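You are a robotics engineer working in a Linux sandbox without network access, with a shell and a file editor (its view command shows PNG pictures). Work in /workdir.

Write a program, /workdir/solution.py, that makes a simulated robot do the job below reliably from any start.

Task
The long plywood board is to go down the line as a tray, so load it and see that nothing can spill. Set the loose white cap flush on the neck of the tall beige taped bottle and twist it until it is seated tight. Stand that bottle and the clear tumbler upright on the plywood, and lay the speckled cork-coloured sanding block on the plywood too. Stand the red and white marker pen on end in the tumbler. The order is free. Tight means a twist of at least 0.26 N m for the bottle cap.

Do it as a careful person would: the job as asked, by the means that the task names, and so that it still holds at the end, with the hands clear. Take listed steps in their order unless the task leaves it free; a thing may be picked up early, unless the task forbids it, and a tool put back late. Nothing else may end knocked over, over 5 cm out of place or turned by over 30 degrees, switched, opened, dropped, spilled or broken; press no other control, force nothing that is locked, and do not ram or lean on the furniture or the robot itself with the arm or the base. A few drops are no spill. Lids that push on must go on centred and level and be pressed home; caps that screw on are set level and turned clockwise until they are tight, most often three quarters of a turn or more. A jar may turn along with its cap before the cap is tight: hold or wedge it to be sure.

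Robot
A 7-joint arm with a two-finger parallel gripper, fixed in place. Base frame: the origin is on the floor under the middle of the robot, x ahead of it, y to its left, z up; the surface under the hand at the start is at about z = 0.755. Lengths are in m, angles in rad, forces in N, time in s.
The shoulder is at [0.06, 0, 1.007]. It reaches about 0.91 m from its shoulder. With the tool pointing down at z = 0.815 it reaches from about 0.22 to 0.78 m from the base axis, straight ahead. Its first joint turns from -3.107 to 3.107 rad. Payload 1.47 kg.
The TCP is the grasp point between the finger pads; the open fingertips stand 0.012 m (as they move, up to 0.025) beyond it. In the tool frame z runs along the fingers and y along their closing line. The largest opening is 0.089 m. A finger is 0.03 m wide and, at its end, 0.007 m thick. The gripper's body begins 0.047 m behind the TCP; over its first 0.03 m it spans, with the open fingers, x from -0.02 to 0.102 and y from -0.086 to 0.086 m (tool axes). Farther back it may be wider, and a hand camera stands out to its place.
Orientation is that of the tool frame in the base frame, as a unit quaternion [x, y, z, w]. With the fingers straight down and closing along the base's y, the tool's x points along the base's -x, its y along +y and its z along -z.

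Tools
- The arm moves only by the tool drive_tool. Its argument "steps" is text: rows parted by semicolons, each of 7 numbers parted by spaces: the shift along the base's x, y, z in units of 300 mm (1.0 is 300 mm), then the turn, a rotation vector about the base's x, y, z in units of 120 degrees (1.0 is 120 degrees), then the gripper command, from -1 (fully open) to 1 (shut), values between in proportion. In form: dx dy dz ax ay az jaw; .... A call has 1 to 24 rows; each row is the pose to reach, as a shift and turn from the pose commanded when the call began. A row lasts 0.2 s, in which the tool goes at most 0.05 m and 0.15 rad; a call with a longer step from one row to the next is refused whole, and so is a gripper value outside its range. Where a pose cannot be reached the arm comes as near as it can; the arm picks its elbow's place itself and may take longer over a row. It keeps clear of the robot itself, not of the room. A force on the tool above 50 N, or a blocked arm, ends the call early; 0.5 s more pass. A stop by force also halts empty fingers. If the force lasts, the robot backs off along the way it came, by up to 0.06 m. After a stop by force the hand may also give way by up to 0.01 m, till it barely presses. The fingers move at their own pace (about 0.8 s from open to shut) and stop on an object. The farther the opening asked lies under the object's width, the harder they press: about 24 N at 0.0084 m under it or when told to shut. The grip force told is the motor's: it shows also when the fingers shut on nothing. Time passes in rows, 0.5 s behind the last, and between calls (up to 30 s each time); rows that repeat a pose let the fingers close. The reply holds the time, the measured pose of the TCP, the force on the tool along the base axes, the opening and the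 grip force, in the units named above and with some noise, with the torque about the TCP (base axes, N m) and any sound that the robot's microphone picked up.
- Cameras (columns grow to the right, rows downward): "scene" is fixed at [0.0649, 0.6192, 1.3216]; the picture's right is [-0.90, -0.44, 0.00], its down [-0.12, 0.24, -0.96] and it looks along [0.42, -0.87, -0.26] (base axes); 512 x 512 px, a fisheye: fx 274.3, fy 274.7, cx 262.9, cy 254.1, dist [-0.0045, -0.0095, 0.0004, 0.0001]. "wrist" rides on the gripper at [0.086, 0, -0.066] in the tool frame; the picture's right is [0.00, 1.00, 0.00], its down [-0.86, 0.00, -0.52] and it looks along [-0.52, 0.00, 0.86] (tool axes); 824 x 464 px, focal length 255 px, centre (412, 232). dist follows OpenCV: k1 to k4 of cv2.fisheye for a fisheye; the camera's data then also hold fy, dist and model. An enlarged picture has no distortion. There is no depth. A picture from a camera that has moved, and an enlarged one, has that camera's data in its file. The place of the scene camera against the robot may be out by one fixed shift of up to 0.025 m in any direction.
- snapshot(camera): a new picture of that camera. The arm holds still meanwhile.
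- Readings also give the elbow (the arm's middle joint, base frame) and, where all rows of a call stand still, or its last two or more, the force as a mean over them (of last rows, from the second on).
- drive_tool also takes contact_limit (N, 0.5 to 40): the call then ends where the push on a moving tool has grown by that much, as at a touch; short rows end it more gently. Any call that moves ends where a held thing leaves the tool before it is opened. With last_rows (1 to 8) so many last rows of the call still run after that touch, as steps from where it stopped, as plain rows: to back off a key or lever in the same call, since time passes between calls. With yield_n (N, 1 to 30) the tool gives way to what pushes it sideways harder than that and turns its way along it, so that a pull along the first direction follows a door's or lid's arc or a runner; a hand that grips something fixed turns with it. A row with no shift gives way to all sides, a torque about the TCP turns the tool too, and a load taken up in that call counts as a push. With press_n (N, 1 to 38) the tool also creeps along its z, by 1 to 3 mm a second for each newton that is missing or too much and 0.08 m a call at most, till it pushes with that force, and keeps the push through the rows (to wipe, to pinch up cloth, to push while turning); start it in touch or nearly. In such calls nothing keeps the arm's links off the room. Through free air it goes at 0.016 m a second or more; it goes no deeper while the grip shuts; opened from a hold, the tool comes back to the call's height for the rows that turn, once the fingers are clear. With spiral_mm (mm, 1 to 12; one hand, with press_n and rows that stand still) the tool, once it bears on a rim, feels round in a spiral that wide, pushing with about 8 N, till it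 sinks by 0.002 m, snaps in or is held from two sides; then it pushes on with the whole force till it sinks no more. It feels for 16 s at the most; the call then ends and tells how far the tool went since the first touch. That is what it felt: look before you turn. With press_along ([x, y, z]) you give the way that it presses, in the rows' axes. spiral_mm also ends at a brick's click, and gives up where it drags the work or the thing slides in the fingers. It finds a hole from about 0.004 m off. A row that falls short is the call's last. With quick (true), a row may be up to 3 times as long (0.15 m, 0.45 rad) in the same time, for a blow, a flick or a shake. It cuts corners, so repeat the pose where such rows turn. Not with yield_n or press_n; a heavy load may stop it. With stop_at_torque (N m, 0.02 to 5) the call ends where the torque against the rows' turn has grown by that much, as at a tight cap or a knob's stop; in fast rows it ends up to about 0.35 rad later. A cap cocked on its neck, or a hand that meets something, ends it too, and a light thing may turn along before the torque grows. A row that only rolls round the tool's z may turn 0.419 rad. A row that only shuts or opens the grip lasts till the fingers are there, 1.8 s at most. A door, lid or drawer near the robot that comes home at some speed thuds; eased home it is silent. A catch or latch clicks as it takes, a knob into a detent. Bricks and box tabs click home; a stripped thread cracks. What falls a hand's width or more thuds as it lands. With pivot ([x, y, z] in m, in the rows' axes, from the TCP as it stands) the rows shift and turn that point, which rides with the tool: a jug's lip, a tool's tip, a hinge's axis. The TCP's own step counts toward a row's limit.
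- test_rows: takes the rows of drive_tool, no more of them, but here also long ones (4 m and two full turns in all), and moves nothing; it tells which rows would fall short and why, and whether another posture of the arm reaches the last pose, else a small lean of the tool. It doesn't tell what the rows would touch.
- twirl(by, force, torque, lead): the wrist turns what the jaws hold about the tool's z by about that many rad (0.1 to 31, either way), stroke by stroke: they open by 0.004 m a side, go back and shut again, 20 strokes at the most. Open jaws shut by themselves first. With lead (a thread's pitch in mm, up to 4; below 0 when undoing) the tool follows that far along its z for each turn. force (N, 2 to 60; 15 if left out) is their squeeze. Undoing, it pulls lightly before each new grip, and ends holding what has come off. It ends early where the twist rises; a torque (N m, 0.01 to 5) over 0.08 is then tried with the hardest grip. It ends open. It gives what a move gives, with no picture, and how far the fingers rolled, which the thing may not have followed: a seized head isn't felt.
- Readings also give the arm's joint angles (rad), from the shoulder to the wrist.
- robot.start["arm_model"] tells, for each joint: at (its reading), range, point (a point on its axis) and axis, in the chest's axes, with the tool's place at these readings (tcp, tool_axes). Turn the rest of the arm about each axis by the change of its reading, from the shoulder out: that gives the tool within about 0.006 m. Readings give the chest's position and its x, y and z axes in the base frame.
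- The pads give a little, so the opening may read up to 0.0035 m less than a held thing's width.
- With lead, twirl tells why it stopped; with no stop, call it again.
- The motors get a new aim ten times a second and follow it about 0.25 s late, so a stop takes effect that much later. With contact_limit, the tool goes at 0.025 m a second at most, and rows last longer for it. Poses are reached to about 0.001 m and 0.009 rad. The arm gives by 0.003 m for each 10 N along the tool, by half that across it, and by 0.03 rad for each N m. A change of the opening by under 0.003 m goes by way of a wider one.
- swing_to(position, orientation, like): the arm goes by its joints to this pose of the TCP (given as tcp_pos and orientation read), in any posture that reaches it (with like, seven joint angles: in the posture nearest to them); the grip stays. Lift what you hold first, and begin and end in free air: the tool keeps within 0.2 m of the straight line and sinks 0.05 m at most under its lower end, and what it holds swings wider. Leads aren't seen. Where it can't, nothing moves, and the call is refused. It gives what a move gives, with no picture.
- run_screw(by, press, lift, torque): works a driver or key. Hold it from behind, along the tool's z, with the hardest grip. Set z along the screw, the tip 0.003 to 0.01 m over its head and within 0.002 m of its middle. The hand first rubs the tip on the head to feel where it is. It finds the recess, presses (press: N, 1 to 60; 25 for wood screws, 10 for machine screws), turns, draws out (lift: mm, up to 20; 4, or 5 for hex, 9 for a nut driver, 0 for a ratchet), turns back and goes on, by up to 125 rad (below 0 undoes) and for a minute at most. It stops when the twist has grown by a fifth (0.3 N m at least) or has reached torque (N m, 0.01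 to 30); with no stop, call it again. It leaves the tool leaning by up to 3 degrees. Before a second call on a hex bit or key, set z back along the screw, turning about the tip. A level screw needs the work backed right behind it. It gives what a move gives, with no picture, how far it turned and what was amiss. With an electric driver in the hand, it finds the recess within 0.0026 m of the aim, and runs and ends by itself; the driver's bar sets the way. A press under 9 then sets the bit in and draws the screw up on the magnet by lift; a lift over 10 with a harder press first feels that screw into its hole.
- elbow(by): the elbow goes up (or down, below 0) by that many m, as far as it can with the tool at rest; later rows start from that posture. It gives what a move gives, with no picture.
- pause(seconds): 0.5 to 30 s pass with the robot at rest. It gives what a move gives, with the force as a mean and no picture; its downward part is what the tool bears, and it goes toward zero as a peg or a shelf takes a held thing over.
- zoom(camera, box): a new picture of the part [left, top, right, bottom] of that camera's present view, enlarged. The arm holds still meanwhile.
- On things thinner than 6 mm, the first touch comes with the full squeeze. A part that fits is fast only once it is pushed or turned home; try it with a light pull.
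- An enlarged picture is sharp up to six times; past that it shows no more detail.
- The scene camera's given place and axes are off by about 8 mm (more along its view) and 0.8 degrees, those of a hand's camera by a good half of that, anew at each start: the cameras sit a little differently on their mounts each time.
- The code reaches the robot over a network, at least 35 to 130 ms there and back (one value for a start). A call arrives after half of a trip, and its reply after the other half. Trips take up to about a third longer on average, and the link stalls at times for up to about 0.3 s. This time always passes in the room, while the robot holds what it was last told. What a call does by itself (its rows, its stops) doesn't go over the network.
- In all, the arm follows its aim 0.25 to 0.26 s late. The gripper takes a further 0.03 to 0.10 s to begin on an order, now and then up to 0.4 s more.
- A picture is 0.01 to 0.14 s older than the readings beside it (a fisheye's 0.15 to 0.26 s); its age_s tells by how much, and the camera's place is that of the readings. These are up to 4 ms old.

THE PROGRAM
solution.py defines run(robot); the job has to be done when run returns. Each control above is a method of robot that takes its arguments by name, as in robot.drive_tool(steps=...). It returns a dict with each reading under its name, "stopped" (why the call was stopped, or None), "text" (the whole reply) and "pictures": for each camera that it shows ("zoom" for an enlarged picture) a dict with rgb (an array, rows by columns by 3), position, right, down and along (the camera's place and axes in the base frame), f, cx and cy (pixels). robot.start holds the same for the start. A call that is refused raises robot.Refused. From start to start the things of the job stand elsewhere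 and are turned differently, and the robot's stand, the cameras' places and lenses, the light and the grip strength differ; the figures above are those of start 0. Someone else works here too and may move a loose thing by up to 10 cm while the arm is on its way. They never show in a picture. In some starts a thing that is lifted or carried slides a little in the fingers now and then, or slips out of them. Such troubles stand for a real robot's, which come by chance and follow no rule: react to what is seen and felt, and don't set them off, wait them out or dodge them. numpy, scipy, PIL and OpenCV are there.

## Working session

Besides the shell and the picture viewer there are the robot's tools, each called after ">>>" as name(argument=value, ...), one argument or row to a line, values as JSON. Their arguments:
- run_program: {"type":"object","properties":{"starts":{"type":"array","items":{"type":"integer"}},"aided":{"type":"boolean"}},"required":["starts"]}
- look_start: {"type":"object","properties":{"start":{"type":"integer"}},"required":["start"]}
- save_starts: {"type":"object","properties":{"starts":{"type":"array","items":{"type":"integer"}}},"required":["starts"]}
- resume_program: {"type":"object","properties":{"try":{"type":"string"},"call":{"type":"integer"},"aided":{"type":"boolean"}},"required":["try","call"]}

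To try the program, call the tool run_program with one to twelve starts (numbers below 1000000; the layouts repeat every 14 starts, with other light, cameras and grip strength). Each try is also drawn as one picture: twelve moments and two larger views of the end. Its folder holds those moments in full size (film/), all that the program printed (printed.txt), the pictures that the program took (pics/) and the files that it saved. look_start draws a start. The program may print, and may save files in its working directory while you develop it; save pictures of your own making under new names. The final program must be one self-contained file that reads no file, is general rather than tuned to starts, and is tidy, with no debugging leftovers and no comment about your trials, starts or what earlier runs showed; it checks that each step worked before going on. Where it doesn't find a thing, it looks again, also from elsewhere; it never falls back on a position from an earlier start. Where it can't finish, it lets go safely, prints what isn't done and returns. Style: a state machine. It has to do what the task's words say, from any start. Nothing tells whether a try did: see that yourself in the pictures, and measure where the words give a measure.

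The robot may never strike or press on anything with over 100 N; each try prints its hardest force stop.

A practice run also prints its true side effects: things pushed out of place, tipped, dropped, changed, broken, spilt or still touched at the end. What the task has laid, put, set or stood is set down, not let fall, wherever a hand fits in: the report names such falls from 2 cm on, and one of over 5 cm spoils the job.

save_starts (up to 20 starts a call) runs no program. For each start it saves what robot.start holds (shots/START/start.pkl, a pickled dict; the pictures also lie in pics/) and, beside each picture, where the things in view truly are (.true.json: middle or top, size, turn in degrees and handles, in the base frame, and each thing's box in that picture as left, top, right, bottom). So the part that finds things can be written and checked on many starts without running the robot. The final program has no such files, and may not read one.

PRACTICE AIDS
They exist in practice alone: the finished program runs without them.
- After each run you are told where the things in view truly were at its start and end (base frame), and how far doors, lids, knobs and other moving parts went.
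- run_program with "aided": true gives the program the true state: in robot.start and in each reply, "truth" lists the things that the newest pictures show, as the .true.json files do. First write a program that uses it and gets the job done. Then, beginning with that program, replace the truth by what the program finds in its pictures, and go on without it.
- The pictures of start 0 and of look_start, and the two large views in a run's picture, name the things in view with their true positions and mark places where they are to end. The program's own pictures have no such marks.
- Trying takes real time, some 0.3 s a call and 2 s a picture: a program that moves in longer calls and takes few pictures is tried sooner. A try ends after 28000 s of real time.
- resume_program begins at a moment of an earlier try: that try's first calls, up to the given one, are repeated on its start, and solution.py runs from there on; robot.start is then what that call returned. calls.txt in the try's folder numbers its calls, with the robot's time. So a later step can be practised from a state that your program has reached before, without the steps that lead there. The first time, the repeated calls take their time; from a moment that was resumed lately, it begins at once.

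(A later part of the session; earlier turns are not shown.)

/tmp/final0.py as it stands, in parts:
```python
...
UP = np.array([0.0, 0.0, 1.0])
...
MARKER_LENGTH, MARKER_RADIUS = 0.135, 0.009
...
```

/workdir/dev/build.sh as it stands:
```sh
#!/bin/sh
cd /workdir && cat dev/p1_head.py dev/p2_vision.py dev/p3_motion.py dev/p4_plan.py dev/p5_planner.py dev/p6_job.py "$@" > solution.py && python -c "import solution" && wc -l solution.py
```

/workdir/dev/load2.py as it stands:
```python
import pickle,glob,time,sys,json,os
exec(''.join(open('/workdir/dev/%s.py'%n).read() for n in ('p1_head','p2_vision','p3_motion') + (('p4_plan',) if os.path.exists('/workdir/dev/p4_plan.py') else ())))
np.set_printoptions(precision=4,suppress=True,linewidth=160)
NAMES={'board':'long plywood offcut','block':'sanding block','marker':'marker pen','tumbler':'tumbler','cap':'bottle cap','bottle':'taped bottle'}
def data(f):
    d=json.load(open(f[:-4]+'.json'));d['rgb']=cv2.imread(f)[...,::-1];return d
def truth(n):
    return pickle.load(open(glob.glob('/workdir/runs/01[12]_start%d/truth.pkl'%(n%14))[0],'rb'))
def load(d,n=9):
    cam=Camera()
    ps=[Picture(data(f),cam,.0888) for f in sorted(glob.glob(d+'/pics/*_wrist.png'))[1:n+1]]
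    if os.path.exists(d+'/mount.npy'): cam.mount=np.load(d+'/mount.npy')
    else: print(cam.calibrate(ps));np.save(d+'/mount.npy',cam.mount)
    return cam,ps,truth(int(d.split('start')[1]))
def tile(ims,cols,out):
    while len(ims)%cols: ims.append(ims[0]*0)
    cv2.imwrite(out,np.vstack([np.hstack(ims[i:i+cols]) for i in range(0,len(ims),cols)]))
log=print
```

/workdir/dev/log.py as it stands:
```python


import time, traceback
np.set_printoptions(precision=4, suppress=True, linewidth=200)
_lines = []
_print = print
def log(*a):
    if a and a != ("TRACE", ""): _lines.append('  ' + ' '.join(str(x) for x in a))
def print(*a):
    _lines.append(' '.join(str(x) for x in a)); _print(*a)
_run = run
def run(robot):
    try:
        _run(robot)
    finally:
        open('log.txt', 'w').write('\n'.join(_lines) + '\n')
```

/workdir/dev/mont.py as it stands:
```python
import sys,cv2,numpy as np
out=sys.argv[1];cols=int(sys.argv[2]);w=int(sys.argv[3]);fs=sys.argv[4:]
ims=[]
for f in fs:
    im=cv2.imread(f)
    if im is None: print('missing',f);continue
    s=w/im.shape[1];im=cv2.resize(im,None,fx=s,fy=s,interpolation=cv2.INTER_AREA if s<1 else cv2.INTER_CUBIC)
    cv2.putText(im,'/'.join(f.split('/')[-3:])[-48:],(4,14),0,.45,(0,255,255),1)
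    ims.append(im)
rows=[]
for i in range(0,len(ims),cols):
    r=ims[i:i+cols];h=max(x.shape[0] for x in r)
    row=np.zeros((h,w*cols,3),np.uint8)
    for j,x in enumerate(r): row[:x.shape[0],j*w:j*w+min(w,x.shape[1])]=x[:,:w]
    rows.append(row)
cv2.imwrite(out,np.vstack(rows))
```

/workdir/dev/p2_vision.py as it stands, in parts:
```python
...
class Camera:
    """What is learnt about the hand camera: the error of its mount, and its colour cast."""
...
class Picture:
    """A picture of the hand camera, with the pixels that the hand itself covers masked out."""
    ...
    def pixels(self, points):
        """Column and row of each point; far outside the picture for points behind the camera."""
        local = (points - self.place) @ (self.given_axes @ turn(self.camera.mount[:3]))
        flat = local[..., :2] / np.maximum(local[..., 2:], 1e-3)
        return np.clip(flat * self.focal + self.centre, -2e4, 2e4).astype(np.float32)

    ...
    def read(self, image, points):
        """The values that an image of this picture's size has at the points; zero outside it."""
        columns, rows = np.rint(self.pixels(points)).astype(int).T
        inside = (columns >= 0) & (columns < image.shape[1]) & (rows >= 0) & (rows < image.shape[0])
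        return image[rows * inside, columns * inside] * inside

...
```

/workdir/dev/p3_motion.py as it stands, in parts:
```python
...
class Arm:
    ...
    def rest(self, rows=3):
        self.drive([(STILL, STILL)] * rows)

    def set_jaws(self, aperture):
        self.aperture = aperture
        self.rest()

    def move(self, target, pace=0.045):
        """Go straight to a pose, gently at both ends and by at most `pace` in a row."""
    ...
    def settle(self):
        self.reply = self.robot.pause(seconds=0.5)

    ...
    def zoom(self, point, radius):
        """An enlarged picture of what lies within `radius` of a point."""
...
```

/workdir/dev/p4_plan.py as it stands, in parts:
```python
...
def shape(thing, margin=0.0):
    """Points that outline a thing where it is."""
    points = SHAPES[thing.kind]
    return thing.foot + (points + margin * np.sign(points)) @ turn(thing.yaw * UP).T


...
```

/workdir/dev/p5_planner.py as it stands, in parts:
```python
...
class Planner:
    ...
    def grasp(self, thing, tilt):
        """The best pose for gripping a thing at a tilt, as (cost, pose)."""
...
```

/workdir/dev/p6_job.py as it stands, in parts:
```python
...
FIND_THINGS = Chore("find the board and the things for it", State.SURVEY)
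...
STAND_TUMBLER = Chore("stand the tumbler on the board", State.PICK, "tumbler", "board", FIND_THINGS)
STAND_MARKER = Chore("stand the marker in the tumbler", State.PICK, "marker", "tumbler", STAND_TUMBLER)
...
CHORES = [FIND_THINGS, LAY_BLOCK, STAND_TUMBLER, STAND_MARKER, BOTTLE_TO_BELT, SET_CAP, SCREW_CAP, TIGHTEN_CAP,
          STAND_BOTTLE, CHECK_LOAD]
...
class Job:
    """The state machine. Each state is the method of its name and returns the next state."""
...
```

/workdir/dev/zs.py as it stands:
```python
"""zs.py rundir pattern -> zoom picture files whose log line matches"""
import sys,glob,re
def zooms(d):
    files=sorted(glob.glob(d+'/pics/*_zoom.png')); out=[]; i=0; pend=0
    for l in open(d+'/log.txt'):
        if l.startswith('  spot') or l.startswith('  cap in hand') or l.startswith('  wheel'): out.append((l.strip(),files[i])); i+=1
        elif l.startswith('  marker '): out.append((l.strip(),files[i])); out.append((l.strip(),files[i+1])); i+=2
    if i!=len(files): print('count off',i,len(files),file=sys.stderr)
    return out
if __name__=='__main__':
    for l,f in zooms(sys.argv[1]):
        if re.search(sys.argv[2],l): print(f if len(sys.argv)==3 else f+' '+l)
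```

View /workdir/runs/034_start81/film.png

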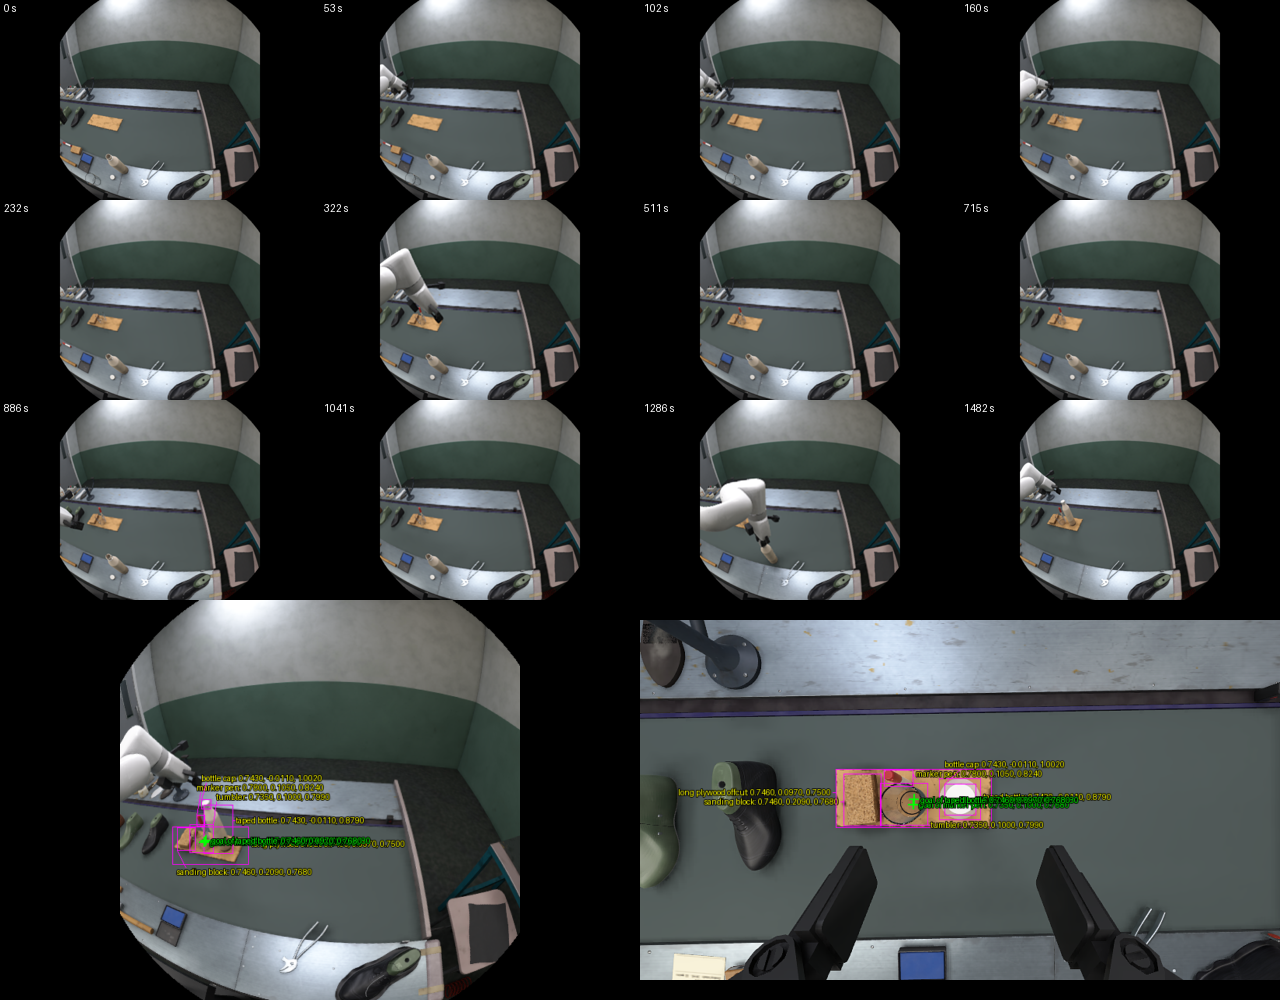

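```bash
cd /workdir; python dev/zs.py runs/034_start81 'spot (marker|tumbler)|  marker' | sed -n 6,20p; ls runs/034_start81/pics/*_zoom.png | sed -n 14,30p | xargs -n1 basename | tr '\n' ' '; python dev/mont.py /tmp/m.png 3 530 $(ls runs/034_start81/pics/*_zoom.png | sed -n '16,17p;22,28p')
```

```text
113_zoom.png 116_zoom.png 120_zoom.png 126_zoom.png 139_zoom.png 142_zoom.png 145_zoom.png 147_zoom.png 150_zoom.png 156_zoom.png 165_zoom.png 179_zoom.png 182_zoom.png 186_zoom.png 191_zoom.png 220_zoom.png 223_zoom.png Traceback (most recent call last):
  File "/workdir/dev/zs.py", line 11, in <module>
    for l,f in zooms(sys.argv[1]):
               ~~~~~^^^^^^^^^^^^^
  File "/workdir/dev/zs.py", line 6, in zooms
    if l.startswith('  spot') or l.startswith('  cap in hand') or l.startswith('  wheel'): out.append((l.strip(),files[i])); i+=1
                                                                                                                 ~~~~~^^^
IndexError: list index out of range
```

View /tmp/m.png

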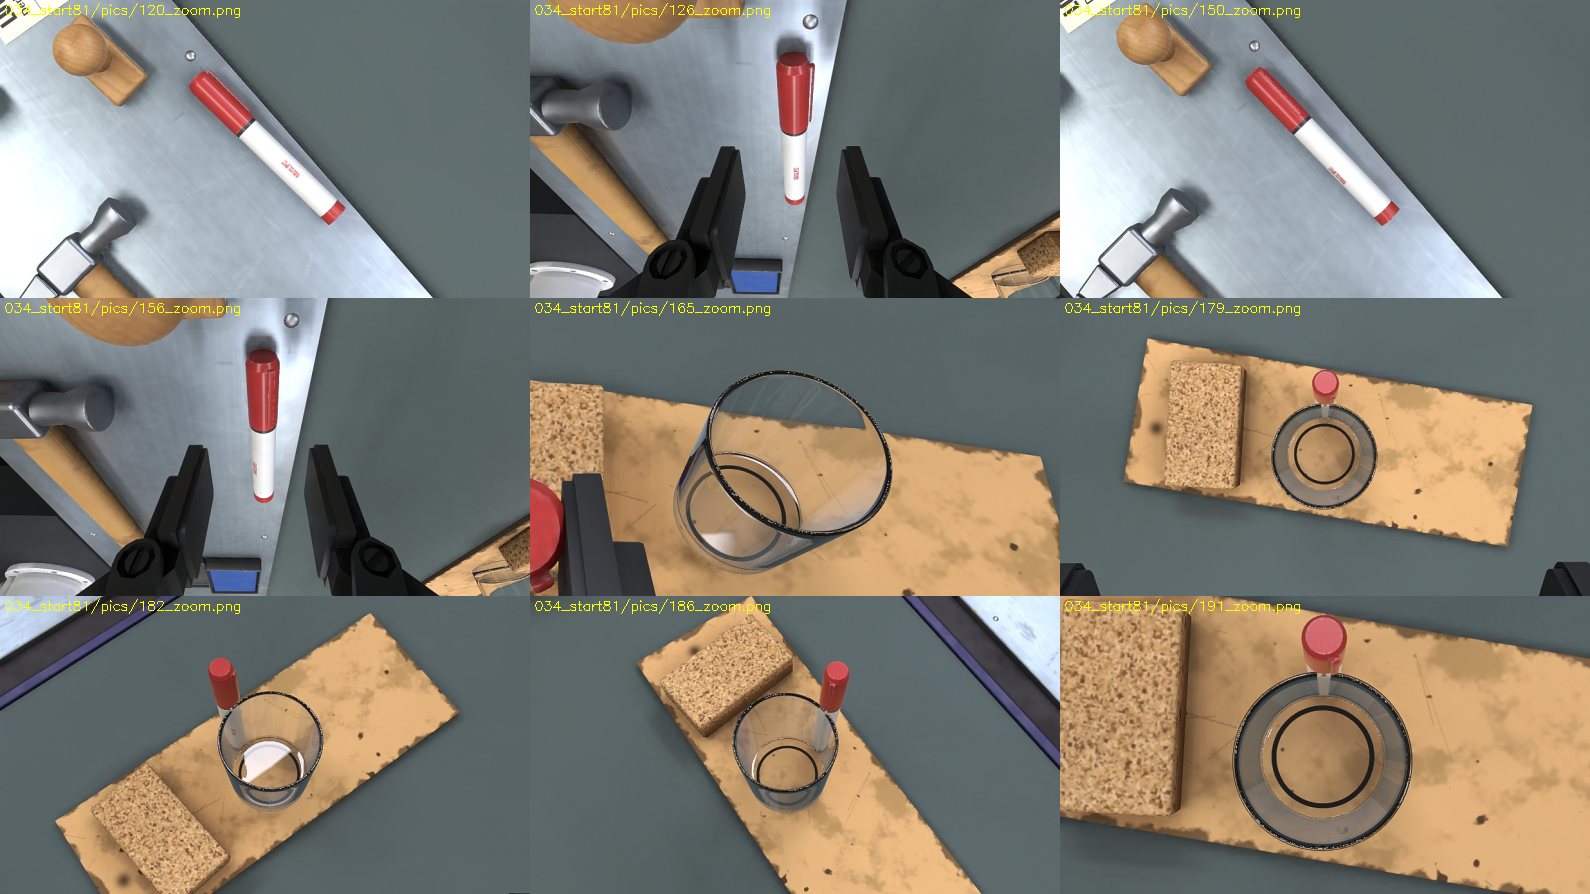

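```bash
cd /workdir; cat > dev/e27.py <<'EOF'

import pickle
CHORES[:] = [FIND_THINGS, STAND_TUMBLER, STAND_MARKER]
_n = [0]
def record(job, tag):
    arm = job.arm
    arm.settle()
    r = arm.robot.zoom(camera="wrist", box=[262, 164, 562, 464])
    T = {t["name"]: t for t in r["truth"]}
    mid = np.array(T["marker pen"]["centre"]) if "marker pen" in T else None
    h = job.hold
    want = (h.thing.foot + MARKER_RADIUS * UP - h.grasp.position) @ h.grasp.axes
    got = None if mid is None else (mid - arm.position) @ arm.axes
    log("HELD", tag, round(math.degrees(h.grasp.tilt)), arm.opening, want, got)
    pickle.dump(dict(pic=r["pictures"]["zoom"], mount=arm.camera.mount, gains=arm.camera.gains, opening=arm.opening, pos=arm.position, axes=arm.axes,
                     want=want, got=got, anchor=h.anchor, tilt=h.grasp.tilt), open(f"held{_n[0]}.pkl", "wb"))
    _n[0] += 1
_stays = Job.stays
def stays(self, kind):
    if self.hold and self.hold.thing.kind == "marker" and kind == "tumbler":
        record(self, "lookout")
        home = self.arm.pose
        width = self.arm.opening
        # pivot the marker in the grip by easing the grip at smaller pitches
        for back in (0.0, 0.25, 0.5):
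            self.arm.move(replace(home, tilt=home.tilt - back))
            self.arm.set_jaws(width + 0.0012)
            self.arm.rest(4)
            self.arm.set_jaws(0.0)
            self.arm.move(home)
            record(self, f"eased {back}")
            if self.arm.opening < 0.01: break
        raise SystemExit
    return _stays(self, kind)
Job.stays = stays
_run2 = run
def run(robot):
    try: _run2(robot)
    except SystemExit: pass
EOF
dev/build.sh dev/log.py dev/e27.py
```

```text
1599 solution.py
```

>>> run_program(
  starts=[2,5,7,10,11],
  aided=true,
)

```text
start 2: the program ran to its end; ended at 144 s after 89 calls; force stops 0; side effects: none; picture: runs/035_start2/film.png
truly, at the start (base frame, m): taped bottle middle [0.549, 0.277, 0.881], turned -88.0 degrees; sanding block middle [0.255, 0.558, 0.77], turned 139.0 degrees; long plywood offcut middle [0.578, 0.619, 0.75], turned -117.0 degrees; tumbler middle [0.371, 0.283, 0.801], turned -141.0 degrees; marker pen middle [0.153, 0.653, 0.764], turned 147.0 degrees
truly, at the end (base frame, m): taped bottle middle [0.549, 0.277, 0.881], turned -88.0 degrees; sanding block middle [0.255, 0.558, 0.77], turned 139.0 degrees; long plywood offcut middle [0.578, 0.619, 0.75], turned -117.0 degrees; tumbler middle [0.578, 0.618, 0.799], turned -110.0 degrees; marker pen middle [0.486, 0.71, 0.761], turned -135.0 degrees; ink pad middle [0.337, 0.406, 0.763], turned 135.0 degrees; left-foot lasted shoe middle [0.361, 0.927, 0.79], turned -137.0 degrees; shoe hammer middle [0.133, 0.497, 0.767], turned 139.0 degrees; rubber stamp middle [0.061, 0.717, 0.794], turned 140.0 degrees
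truly, parts that move: pliers handle turns from 0 (shut) to 30 (open) degrees: 0 at the start, 0 to 0 on the way, 0 at the end

start 5: the program ran to its end; ended at 145 s after 90 calls; force stops 0; side effects: marker was dropped, not set down; picture: runs/035_start5/film.png
truly, at the start (base frame, m): taped bottle middle [0.274, -0.277, 0.881], turned -68.0 degrees; sanding block middle [0.355, 0.21, 0.77], turned 98.0 degrees; long plywood offcut middle [0.754, -0.039, 0.75], turned -171.0 degrees; tumbler middle [0.359, -0.073, 0.801], turned -167.0 degrees; marker pen middle [0.37, 0.37, 0.764], turned 102.0 degrees
truly, at the end (base frame, m): taped bottle middle [0.274, -0.277, 0.881], turned -68.0 degrees; sanding block middle [0.355, 0.21, 0.77], turned 98.0 degrees; long plywood offcut middle [0.754, -0.039, 0.75], turned -171.0 degrees; tumbler middle [0.744, -0.041, 0.799], turned -158.0 degrees; marker pen middle [0.726, 0.097, 0.762], turned 11.0 degrees; left-foot lasted shoe middle [0.711, 0.35, 0.79], turned 178.0 degrees; ink pad middle [0.325, 0.065, 0.763], turned 90.0 degrees
truly, parts that move: pliers handle turns from 0 (shut) to 30 (open) degrees: 0 at the start, 0 to 0 on the way, 0 at the end

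start 7: the program ran to its end; ended at 144 s after 89 calls; force stops 0; side effects: none; picture: runs/035_start7/film.png
truly, at the start (base frame, m): taped bottle middle [0.309, -0.316, 0.881], turned -2.0 degrees; sanding block middle [0.355, 0.146, 0.77], turned 98.0 degrees; long plywood offcut middle [0.765, 0.061, 0.75], turned -13.0 degrees; tumbler middle [0.244, -0.119, 0.801], turned -6.0 degrees; marker pen middle [0.379, 0.299, 0.764], turned -126.0 degrees
truly, at the end (base frame, m): taped bottle middle [0.309, -0.316, 0.881], turned -2.0 degrees; sanding block middle [0.355, 0.146, 0.77], turned 98.0 degrees; long plywood offcut middle [0.765, 0.061, 0.75], turned -13.0 degrees; tumbler middle [0.766, 0.06, 0.799], turned 170.0 degrees; marker pen middle [0.742, 0.197, 0.761], turned -165.0 degrees; left-foot lasted shoe middle [0.711, 0.35, 0.79], turned 178.0 degrees; ink pad middle [0.325, 0.001, 0.763], turned 90.0 degrees; rubber stamp middle [0.35, 0.416, 0.794], turned 95.0 degrees
truly, parts that move: pliers handle turns from 0 (shut) to 30 (open) degrees: 0 at the start, 0 to 0 on the way, 0 at the end

start 10: the program ran to its end; ended at 140 s after 87 calls; force stops 0; side effects: none; picture: runs/035_start10/film.png
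truly, at the start (base frame, m): taped bottle middle [0.411, -0.268, 0.881], turned -68.0 degrees; sanding block middle [0.523, 0.392, 0.77], turned -101.0 degrees; long plywood offcut middle [0.683, 0.208, 0.75], turned -180.0 degrees; tumbler middle [0.533, 0.089, 0.801], turned -91.0 degrees; marker pen middle [0.52, 0.549, 0.764], turned 102.0 degrees
truly, at the end (base frame, m): taped bottle middle [0.411, -0.268, 0.881], turned -68.0 degrees; sanding block middle [0.523, 0.392, 0.77], turned -101.0 degrees; long plywood offcut middle [0.683, 0.208, 0.75], turned -180.0 degrees; tumbler middle [0.685, 0.208, 0.799], turned -83.0 degrees; marker pen middle [0.678, 0.331, 0.762], turned -157.0 degrees; ink pad middle [0.475, 0.244, 0.763], turned 90.0 degrees; shoe hammer middle [0.395, 0.453, 0.767], turned 94.0 degrees; bottle cap middle [0.45, -0.011, 0.763], turned 90.0 degrees; left-foot lasted shoe middle [0.861, 0.45, 0.79], turned 178.0 degrees; rubber stamp middle [0.5, 0.659, 0.794], turned 95.0 degrees
truly, parts that move: pliers handle turns from 0 (shut) to 30 (open) degrees: 0 at the start, 0 to 0 on the way, 0 at the end

start 11: the program ran to its end; ended at 154 s after 91 calls; force stops 0; side effects: marker was dropped, not set down; picture: runs/035_start11/film.png
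truly, at the start (base frame, m): taped bottle middle [0.374, -0.237, 0.881], turned 138.0 degrees; sanding block middle [0.387, 0.221, 0.77], turned -82.0 degrees; long plywood offcut middle [0.746, 0.097, 0.75], turned 179.0 degrees; tumbler middle [0.228, -0.069, 0.801], turned 5.0 degrees; marker pen middle [0.397, 0.377, 0.764], turned 94.0 degrees
truly, at the end (base frame, m): taped bottle middle [0.374, -0.237, 0.881], turned 138.0 degrees; sanding block middle [0.387, 0.221, 0.77], turned -82.0 degrees; long plywood offcut middle [0.746, 0.097, 0.75], turned 179.0 degrees; tumbler middle [0.75, 0.099, 0.799], turned 174.0 degrees; marker pen middle [0.717, 0.216, 0.762], turned 11.0 degrees; left-foot lasted shoe middle [0.711, 0.45, 0.79], turned 178.0 degrees; ink pad middle [0.325, 0.081, 0.763], turned 90.0 degrees
truly, parts that move: pliers handle turns from 0 (shut) to 30 (open) degrees: 0 at the start, 0 to 0 on the way, 0 at the end
```

```bash
cd /workdir; grep -h "HELD lookout" runs/035*/log.txt; cat > dev/t25.py <<'EOF'
exec(open('/workdir/dev/load2.py').read())
def held(f):
    D=pickle.load(open(f,'rb')); cam=Camera(); cam.mount=D['mount']; cam.gains=D['gains']
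    return D,Picture(D['pic'],cam,D['opening'])
if __name__=='__main__':
  ims=[]
  for f in sorted(glob.glob('/workdir/runs/03[56]*/held0.pkl')):
    D,p=held(f); im=p.rgb[...,::-1].copy(); im[p.clear==0]//=2
    tip=D['pos']+D['axes']@D['anchor']
    cv2.circle(im,tuple(np.rint(p.pixels(tip)).astype(int).tolist()),4,(0,255,0),1)
    ims.append(im[:,250:574] if im.shape[1]>600 else im)
  print(p.rgb.shape); tile(ims,5,'/tmp/m.png')
EOF
python dev/t25.py
```

```text
  HELD lookout -20 0.0169 [-0.0372 -0.      0.0374] [-0.0407 -0.0004  0.0387]
  HELD lookout -10 0.0199 [-0.039   0.0002  0.029 ] [-0.0354  0.0005  0.0283]
  HELD lookout -20 0.0167 [-0.038   0.0004  0.0373] [-0.0419 -0.0008  0.0391]
  HELD lookout -10 0.02 [-0.0391  0.0007  0.0285] [-0.0359  0.0005  0.0275]
  HELD lookout -10 0.0169 [-0.028  -0.0005  0.0262] [-0.0314 -0.0008  0.0283]
(464, 824, 3)
```

View /tmp/m.png

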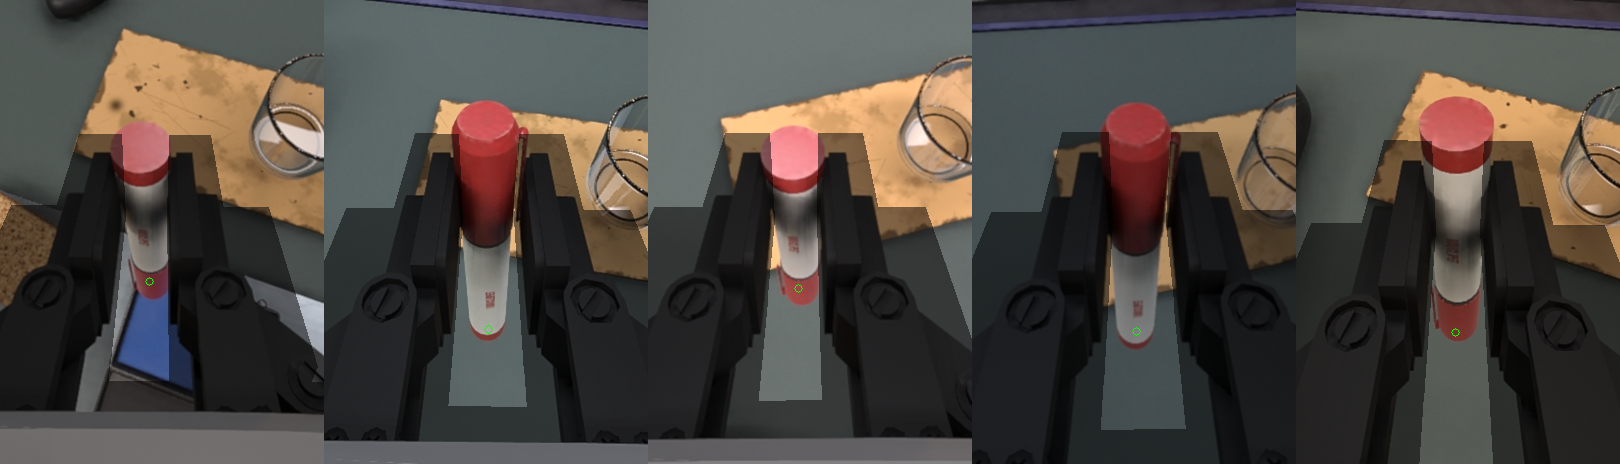

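```bash
cd /workdir && wc -l dev/p*.py && cat dev/p1_head.py dev/p2_vision.py
```

```text
  126 dev/p1_head.py
  344 dev/p2_vision.py
  236 dev/p3_motion.py
  126 dev/p4_plan.py
  274 dev/p5_planner.py
  438 dev/p6_job.py
   10 dev/pk.py
 1554 total
"""Load the plywood tray with the sanding block, the tumbler with the marker in it and the capped bottle.

The hand camera surveys the bench, calibrates its own mount and finds the things by their shapes and
colours. A state machine then takes the chores one by one: look, plan, grip, carry, set down, check.
The cap gets its last twist on the rubber belt, where a downward push keeps the bottle from turning.
Lengths are in m, angles in rad, forces in N.
"""
import collections
import contextlib
import copy
import enum
import itertools
import math
from dataclasses import dataclass, replace

import cv2
import numpy as np
from scipy.optimize import least_squares
from scipy.spatial import cKDTree
from scipy.spatial.transform import Rotation

UP = np.array([0.0, 0.0, 1.0])
STILL = np.zeros(3)

# The bench: the heights of its steel ledge, its belt and the board on that, and the square that is searched.
LEDGE_TOP, BELT_TOP, BOARD_TOP = 0.755, 0.747, 0.753
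BENCH_MIDDLE, BENCH_HALF = np.array([0.45, 0.15, 0.752]), 0.75

# The things of the job.
BOARD_LENGTH, BOARD_WIDTH = 0.364, 0.135
BLOCK_LENGTH, BLOCK_WIDTH, BLOCK_HEIGHT = 0.110, 0.062, 0.030
MARKER_LENGTH, MARKER_RADIUS = 0.135, 0.009
TUMBLER_RADIUS, TUMBLER_HEIGHT = 0.040, 0.092
CAP_RADIUS, CAP_HEIGHT = 0.0165, 0.016
BOTTLE_RADIUS, BOTTLE_HEIGHT, CAPPED_HEIGHT = 0.029, 0.253, 0.257
CAP_ENTRY, TUMBLER_FLOOR = 0.009, 0.014

# The hand, in the tool frame.
FULL_OPENING = 0.0888
CAMERA_PLACE = np.array([0.086, 0.0, -0.066])
CAMERA_AXES = np.array([[0.0, -0.856, -0.517], [1.0, 0.0, 0.0], [0.0, -0.517, 0.856]])
CAMERA_TILT = math.radians(31.1)
PICTURE_SIZE, FOCAL_LENGTH = np.array([824, 464]), 255.0

# The arm.
ELBOW_RANGE = (0.75, 2.85)
SAFE_HEIGHT = 1.12


def turn(vector):
    """The rotation matrix of a rotation vector."""
    return cv2.Rodrigues(np.asarray(vector, float))[0]


def turn_between(start, end):
    """The rotation vector, in base axes, that takes one orientation to another."""
    return Rotation.from_matrix(end @ start.T).as_rotvec()


def lean(azimuth, tilt):
    """Tool axes with the camera on the side of `azimuth` and the fingers tilted that way from straight down."""
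    return turn(azimuth * UP) @ turn([0.0, -tilt, 0.0]) @ np.diag([1.0, -1.0, -1.0])


def heading(angle):
    return np.array([math.cos(angle), math.sin(angle), 0.0])


def bearing(vector):
    return math.atan2(vector[1], vector[0])


def wrap(angle):
    return (angle + math.pi) % (2 * math.pi) - math.pi


def apart(a, b):
    """The level distance between two points."""
    return math.hypot(a[0] - b[0], a[1] - b[1])


def at_height(point, z):
    return np.array([point[0], point[1], z])


def finger_reach(opening):
    """How far the fingertips stand beyond the TCP at an opening."""
    return float(np.interp(opening, [0.0, 0.018, 0.034, 0.049, 0.067, 0.080, 0.089],
                           [0.0244, 0.0255, 0.0248, 0.0230, 0.0196, 0.0158, 0.0124]))


def hand_boxes(opening):
    """The hand as boxes (lowest corner, highest corner); the two fingers come first."""
    pad, tip = opening / 2, finger_reach(opening)
    knuckle = 0.056 + 0.36 * opening
    sides = [((-0.015, pad, tip - 0.042), (0.015, pad + 0.011, tip)),
             ((-0.015, pad, tip - 0.060), (0.015, pad + 0.022, tip - 0.030)),
             ((-0.010, 0.020, -0.095), (0.010, knuckle, -0.042))]
    boxes = []
    for low, high in sides:
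        boxes += [(low, high), ((low[0], -high[1], low[2]), (high[0], -low[1], high[2]))]
    boxes += [((-0.024, -0.050, -0.085), (0.024, 0.050, -0.047)),
              ((-0.038, -0.050, -0.190), (0.038, 0.050, -0.085)),
              ((-0.058, -0.018, -0.125), (-0.030, 0.018, -0.087)),
              ((0.035, -0.006, -0.135), (0.080, 0.006, -0.095)),
              ((0.076, -0.015, -0.102), (0.113, 0.015, -0.064))]
    return np.array(boxes)


def corners(box):
    return np.array(list(itertools.product(*box.T)))


@dataclass
class Thing:
    """Where a thing is: the middle of its underside and the way its axis points. A fallen cap may lie `awry`."""
    kind: str
    foot: np.ndarray
    yaw: float = 0.0
    awry: str = ""

    @property
    def grip(self):
        return GRIPS[self.awry or self.kind]


# ---------------------------------------------------------------------------------------------------------------
# Seeing
# ---------------------------------------------------------------------------------------------------------------

class Camera:
    """What is learnt about the hand camera: the error of its mount, and its colour cast."""

    def __init__(self):
        self.mount = np.zeros(6)
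        self.gains = np.ones(3, np.float32)

    def calibrate(self, pictures):
        """Find the mount error under which the rays to matched features meet. Tells whether that worked."""
        sift = cv2.SIFT_create(3000, contrastThreshold=0.02, enable_precise_upscale=True)
        rays, marks = [], []
        for picture in pictures:
            points, described = sift.detectAndCompute(cv2.cvtColor(picture.rgb, cv2.COLOR_RGB2GRAY), picture.clear)
            flat = (np.array([point.pt for point in points]).reshape(-1, 2) - picture.centre) / picture.focal
            ray = np.c_[flat, np.ones(len(flat))]
            rays.append(ray / np.linalg.norm(ray, axis=1, keepdims=True))
            marks.append(described)
        pairs = [(i, j, rays[i][best.queryIdx], rays[j][best.trainIdx])
                 for i, j in itertools.combinations(range(len(pictures)), 2) if min(len(rays[i]), len(rays[j])) > 2
                 for best, second in cv2.BFMatcher().knnMatch(marks[i], marks[j], k=2)
                 if best.distance < 0.75 * second.distance]
        if len(pairs) < 100:
            return False
        first, second, ray_a, ray_b = map(np.array, zip(*pairs))
        given_axes = np.array([picture.given_axes for picture in pictures])
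        given_places = np.array([picture.given_place for picture in pictures])

        def misses(mount):
            axes, places = given_axes @ turn(mount[:3]), given_places + given_axes @ mount[3:]
            a, b = np.einsum("nij,nj->ni", axes[first], ray_a), np.einsum("nij,nj->ni", axes[second], ray_b)
            base, normal = places[second] - places[first], np.cross(a, b)
            square = (normal ** 2).sum(1) + 1e-9
            depths = np.array([(np.cross(base, ray) * normal).sum(1) / square for ray in (b, a)])
            return (base * normal).sum(1) / np.sqrt(square) / (np.hypot(*depths) + 1e-9), depths

        mount = np.zeros(6)
        for gate, spread in ((0.03, 0.004), (0.006, 0.0015), (0.003, 0.001)):
            miss, depths = misses(mount)
            good = (np.abs(miss) < gate) & (depths.min(0) > 0.15) & (depths.max(0) < 3.0)
            mount = least_squares(lambda x: np.r_[misses(x)[0][good] / spread, x[:3] / 0.02, x[3:] / 0.01],
                                  mount, loss="cauchy").x
        if good.sum() < 100:
            return False
        self.mount = mount
        return True

    def balance(self, belt):
        """Correct the gains so that the colour seen on the belt becomes its plain grey-green."""
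        gains = self.gains * BELT_COLOUR / belt
        self.gains = (gains / gains.mean()).astype(np.float32)


class Picture:
    """A picture of the hand camera, with the pixels that the hand itself covers masked out."""

    def __init__(self, data, camera, opening):
        self.rgb = np.ascontiguousarray(data["rgb"], dtype=np.uint8)
        self.camera = camera
        self.focal = float(data["f"])
        self.centre = np.array([data["cx"], data["cy"]]) - 0.5
        self.given_place = np.array(data["position"], float)
        self.given_axes = np.array([data["right"], data["down"], data["along"]], float).T
        self.clear = np.full(self.rgb.shape[:2], 255, np.uint8)
        tool = self.given_axes @ CAMERA_AXES.T
        margin = np.array([[-1.0], [1.0]]) * [0.003, 0.001, 0.003]
        for box in hand_boxes(opening)[:7]:
            self.blank(self.given_place + (corners(box + margin) - CAMERA_PLACE) @ tool.T)

    @property
    def place(self):
        return self.given_place + self.given_axes @ self.camera.mount[3:]

    @property
    def colours(self):
        return cv2.GaussianBlur(self.rgb, (0, 0), 1.0) * self.camera.gains

    def pixels(self, points):
        """Column and row of each point; far outside the picture for points behind the camera."""
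        local = (points - self.place) @ (self.given_axes @ turn(self.camera.mount[:3]))
        flat = local[..., :2] / np.maximum(local[..., 2:], 1e-3)
        return np.clip(flat * self.focal + self.centre, -2e4, 2e4).astype(np.float32)

    def blank(self, points):
        """Mask out what the convex hull of the points covers."""
        cv2.fillConvexPoly(self.clear, cv2.convexHull(np.rint(self.pixels(points)).astype(np.int32)), 0)

    def without(self, bodies):
        """A copy with some bodies, given as points, masked out."""
        other = copy.copy(self)
        other.clear = self.clear.copy()
        for points in bodies:
            other.blank(points)
        return other

    def read(self, image, points):
        """The values that an image of this picture's size has at the points; zero outside it."""
        columns, rows = np.rint(self.pixels(points)).astype(int).T
        inside = (columns >= 0) & (columns < image.shape[1]) & (rows >= 0) & (rows < image.shape[0])
        return image[rows * inside, columns * inside] * inside

    def spread(self, points, step):
        """The colours seen at a level grid of points `step` apart, and where they are seen at all."""
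        pixels = self.pixels(points)
        blur = 0.4 * step * self.focal / max(np.abs(self.place[2] - points[0, 0, 2]), 0.05)
        rgb = cv2.GaussianBlur(self.rgb, (0, 0), blur) if blur > 0.7 else self.rgb
        colours = cv2.remap(rgb, pixels, None, cv2.INTER_LINEAR, borderMode=cv2.BORDER_REPLICATE)
        seen = cv2.remap(self.clear, pixels, None, cv2.INTER_NEAREST) > 0
        return colours.astype(np.float32) * self.camera.gains, seen


BELT_COLOUR = np.array([97.0, 107.0, 105.0])


def ramp(values, low, high):
    return np.clip((values - low) / (high - low), 0.0, 1.0)


def warmth(colours):
    return (colours[..., 0] - colours[..., 2]) / (colours[..., 0] + colours[..., 2] + 20)


def redness(colours):
    return (colours[..., 0] - colours[..., 1]) / (colours[..., 0] + colours[..., 1] + 20)


def wood(colours, step):
    return ramp(warmth(colours), 0.09, 0.17) * ramp(redness(colours), 0.26, 0.20) * ramp(colours[..., 0], 40, 70)


def cork(colours, step):
    """Wood colour that is speckled: its shade varies in every direction, unlike at an edge."""
    down, across = np.gradient(cv2.GaussianBlur(np.log(colours[..., 1] + 10), (0, 0), max(0.0006 / step, 0.3)))
    xx, yy, xy = (cv2.GaussianBlur(part, (0, 0), 0.0025 / step) for part in (across ** 2, down ** 2, across * down))
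    weakest = np.maximum((xx + yy) / 2 - np.hypot((xx - yy) / 2, xy), 0)
    return wood(colours, step) * ramp(np.sqrt(weakest), 0.014, 0.026)


def red(colours, step):
    return ramp(redness(colours), 0.14, 0.26) * ramp(colours[..., 2] / (colours[..., 1] + 1), 0.7, 0.85)


def white(colours, step):
    return ramp(colours.min(-1), 90, 150) * ramp(np.abs(warmth(colours) - 0.02), 0.12, 0.07)


def pale(colours, step):
    """White that is brighter than what lies around it."""
    shade = colours.mean(-1)
    return white(colours, step) * ramp(shade / cv2.GaussianBlur(shade, (0, 0), 0.012 / step), 1.0, 1.1)


def beige(colours, step):
    warm = warmth(colours)
    return ramp(warm, 0.025, 0.055) * ramp(warm, 0.22, 0.17) * ramp(colours[..., 0], 45, 70)


def edges(colours, step):
    """The direction of clear edges as a doubled angle, so that both sides of a line agree."""
    smooth = cv2.GaussianBlur(colours, (0, 0), 0.7)
    slope = (cv2.Scharr(smooth, -1, 1, 0) + 1j * cv2.Scharr(smooth, -1, 0, 1)) / 32
    return (slope ** 2).sum(-1) / ((np.abs(slope) ** 2).sum(-1) + 30)


def patch(length, width, shift=0.0):
    """A template that wants its feature inside a rectangle."""
    def weights(x, y, step):
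        return ramp(np.maximum(np.abs(x - shift) - length / 2, np.abs(y) - width / 2), step / 2, -step / 2)
    return weights


def framed(length, width, band, shift=0.0):
    """A template that wants its feature inside a rectangle and not in a band around it."""
    def weights(x, y, step):
        inside = patch(length, width, shift)(x, y, step)
        around = patch(length + 2 * band, width + 2 * band, shift)(x, y, step) - inside
        return inside - around * inside.sum() / around.sum()
    return weights


def disc(radius, hole=-1.0):
    def weights(x, y, step):
        distance = np.hypot(x, y)
        return ramp(distance - radius, step / 2, -step / 2) * (distance > hole)
    return weights


def ring(radius):
    """A template that wants edges running along a circle."""
    def weights(x, y, step):
        return np.exp(-0.5 * ((np.hypot(x, y) - radius) / step) ** 2 - 2j * np.arctan2(y, x))
    return weights


@dataclass
class Look:
    """How a thing looks: layers of (height over its foot, feature, template, weight).

    It fits within `radius` and repeats after a turn by `period`. It is sought on a grid of `step` and counts as
    found with a score of `enough`; the score shrinks if less than the share `in_view` is seen. A round top is
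    given as `rim`: its height and the radii of its edges.
    """
    layers: list
    radius: float
    period: float = 0.0
    step: float = 0.002
    enough: float = 0.5
    in_view: float = 0.5
    rim: tuple = ()


def marker_layers(height, cap_weight):
    """The red cap, the red tail and the white barrel between them."""
    return [(height, red, framed(0.046, 0.018, 0.005, 0.0445), cap_weight),
            (height, red, framed(0.010, 0.015, 0.005, -0.0625), 1), (height, white, patch(0.070, 0.010, -0.018), 1)]


CAP_EDGE, NECK_EDGES = 0.0161, (0.0122, 0.0135)
BLOCK_LAYERS = [(BLOCK_HEIGHT, cork, framed(BLOCK_LENGTH, BLOCK_WIDTH, 0.012), 1),
                (BLOCK_HEIGHT, cork, patch(BLOCK_LENGTH, BLOCK_WIDTH), 1)]
BOARD_LOOK = Look([(0.0, wood, framed(BOARD_LENGTH, BOARD_WIDTH, 0.02), 1)], 0.23, math.pi, 0.005, 0.6)
FROM_AFAR = {
    "board": BOARD_LOOK,
    "block": Look(BLOCK_LAYERS, 0.085, math.pi, 0.0025, 0.4),
    "marker": Look(marker_layers(MARKER_RADIUS, 2), 0.08, 2 * math.pi, 0.003, 0.35),
    "tumbler": Look([(TUMBLER_HEIGHT, edges, ring(0.039), 2), (0.003, edges, ring(0.027), 1)], 0.05, enough=0.15),
    "cap": Look([(CAP_HEIGHT, edges, ring(CAP_RADIUS), 3), (CAP_HEIGHT, white, disc(0.013), 1)], 0.025, enough=0.35),
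    "bottle": Look([(z, beige, disc(BOTTLE_RADIUS), 1) for z in (0.02, 0.07, 0.12, 0.17, 0.21)], 0.035,
                   step=0.004, enough=0.4),
}
FROM_NEAR = {
    "board": replace(BOARD_LOOK, step=0.002, in_view=0.05),
    "block": Look(BLOCK_LAYERS, 0.085, math.pi, 0.0008, 0.66),
    "marker": Look(marker_layers(0.015, 1), 0.08, 2 * math.pi, 0.0008, 0.62),
    "tumbler": Look([(TUMBLER_HEIGHT, edges, ring(0.039), 1)], 0.045, step=0.0008, enough=0.45),
    "cap": Look([(CAP_HEIGHT, edges, ring(CAP_EDGE), 4), (CAP_HEIGHT, white, disc(0.013), 1)], 0.02,
                step=0.0004, enough=0.58, rim=(CAP_HEIGHT, CAP_EDGE)),
    "cap on its side": Look([(0.022, pale, framed(CAP_HEIGHT, 2 * CAP_RADIUS, 0.006), 1)], 0.028, math.pi,
                            step=0.0006, enough=0.75),
    "bottle": Look([*((BOTTLE_HEIGHT, edges, ring(radius), 1.5) for radius in NECK_EDGES),
                    (0.22, beige, disc(0.024, 0.020), 1)], 0.027, step=0.0004, rim=(BOTTLE_HEIGHT, *NECK_EDGES)),
    "capped bottle": Look([(CAPPED_HEIGHT, edges, ring(CAP_EDGE), 3), (CAPPED_HEIGHT, white, disc(0.013), 1),
                           (0.21, beige, disc(0.026, 0.022), 1)], 0.029, step=0.0004, enough=0.58,
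                          rim=(CAPPED_HEIGHT, CAP_EDGE)),
}


def level_grid(middle, half, step):
    """Points of a square level grid; x grows with the column and y with the row."""
    ticks = np.arange(-round(half / step), round(half / step) + 1) * step
    return np.stack([*np.meshgrid(ticks, ticks), np.zeros((len(ticks),) * 2)], -1) + middle


def correlate(image, kernel):
    if np.iscomplexobj(kernel):
        return correlate(image.real, kernel.real) - correlate(image.imag, kernel.imag)
    return cv2.matchTemplate(np.ascontiguousarray(image, np.float32), np.ascontiguousarray(kernel, np.float32),
                             cv2.TM_CCORR)


def match(look, pictures, middle, half, yaws=None, count=1):
    """The best places for a look within `half` of `middle`, as a list of (foot, yaw, score)."""
    step = look.step
    kernel_grid, places = level_grid(STILL, look.radius, step), level_grid(middle, half, step)
    grid = level_grid(middle, (len(kernel_grid) // 2 + len(places) // 2) * step, step)
    fused = {}
    for height, feature, _, _ in look.layers:
        if (height, feature) not in fused:
            total, views = 0.0, 0.0
            for picture in pictures:
                colours, seen = picture.spread(grid + height * UP, step)
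                total, views = total + feature(colours, step) * seen, views + seen
            fused[height, feature] = total, views
    if yaws is None:
        yaws = np.arange(0.0, look.period, math.radians(5)) if look.period else [0.0]
    best, best_yaw = np.full(places.shape[:2], -1.0), np.zeros(places.shape[:2])
    for yaw in yaws:
        x, y = kernel_grid @ heading(yaw), kernel_grid @ heading(yaw + math.pi / 2)
        score = 0.0
        for height, feature, template, weight in look.layers:
            total, views = fused[height, feature]
            kernel = template(x, y, step)
            for part in [kernel] if np.iscomplexobj(kernel) else [np.maximum(kernel, 0), np.minimum(kernel, 0)]:
                if part.any():
                    least = np.abs(part).sum() * max(look.in_view, 0.35 * (len(pictures) - 1))
                    score = score + weight * correlate(total, part) / np.maximum(correlate(views, np.abs(part)), least)
        score /= sum(layer[3] for layer in look.layers)
        best_yaw[score > best] = yaw
        best = np.maximum(best, score)
    found = []
    for _ in range(count):
        peak = np.unravel_index(best.argmax(), best.shape)
        distance = np.linalg.norm(places - places[peak], axis=-1)
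        weights = np.maximum(best - best[peak] + 0.04, 0) * (distance < 3.5 * step)
        found.append(((places * weights[..., None]).sum((0, 1)) / weights.sum(), best_yaw[peak], best[peak]))
        best[distance < max(look.radius / 2, 0.02)] = -1.0
    return found


def gauge(picture, middle, radii):
    """The middle of a level rim that is near a point. The rim's size tells its height."""
    look = Look([(0.0, edges, ring(radius), 1) for radius in radii], max(radii) + 0.002, step=0.0002)
    sight = (picture.place - middle) / (picture.place - middle)[2]
    found = [match(look, [picture], middle + rise * sight, 0.003)[0] for rise in np.arange(-0.005, 0.0051, 0.0005)]
    middles, _, scores = map(np.array, zip(*found))
    weights = np.maximum(scores - scores.max() + 0.04, 0)
    return weights @ middles / weights.sum()


def recognise(look, picture, guess, half, support, yaw=None):
    """The best place for a look within `half` of a guess, and near a yaw if one is given; roughly, then finely."""
    rough = replace(look, step=2.5 * look.step)
    (foot, yaw, _), = match(rough, [picture], guess, half, None if yaw is None else [yaw])
    yaws = yaw + np.radians(np.arange(-6, 7)) if look.period else None
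    foot, yaw, score = match(look, [picture], at_height(foot, support(foot)), 0.012, yaws)[0]
    if look.rim and score > look.enough and np.linalg.norm(foot + look.rim[0] * UP - picture.place) < 0.2:
        foot = at_height(gauge(picture, foot + look.rim[0] * UP, look.rim[1:]), foot[2])
    return foot, yaw, score


def hollow_side_up(picture, cap):
    """Whether a cap shows a bright rim around a darker inside."""
    circle = np.array([heading(angle) for angle in np.linspace(0, 2 * math.pi, 36)])
    shade = picture.colours.mean(-1)
    top = cap + CAP_HEIGHT * UP
    rim, inside = (np.median(picture.read(shade, top + radius * circle)) for radius in (0.015, 0.012))
    log("hollow", round(rim / inside, 2))
    return bool(rim > 1.3 * inside)


def marker_stands(pictures, tumbler):
    """Whether pictures from several sides agree on a red end over the tumbler's rim and a barrel inside it."""
    def agreed(features, radius, low, high):
        points = np.vstack([level_grid(tumbler.foot + z * UP, radius, 0.003).reshape(-1, 3)
                            for z in np.arange(low, high, 0.003)])
        return np.all([picture.read(sum(feature(picture.colours, 0) for feature in features) > 0.4, points)
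                       for picture in pictures], 0).sum()

    log("marker", agreed([red], 0.07, TUMBLER_HEIGHT + 0.02, MARKER_LENGTH + 0.015), agreed([red, white], 0.024, 0.025, 0.06))
    return (agreed([red], 0.07, TUMBLER_HEIGHT + 0.02, MARKER_LENGTH + 0.015) > 8
            and agreed([red, white], 0.024, 0.025, 0.06) > 30)
```

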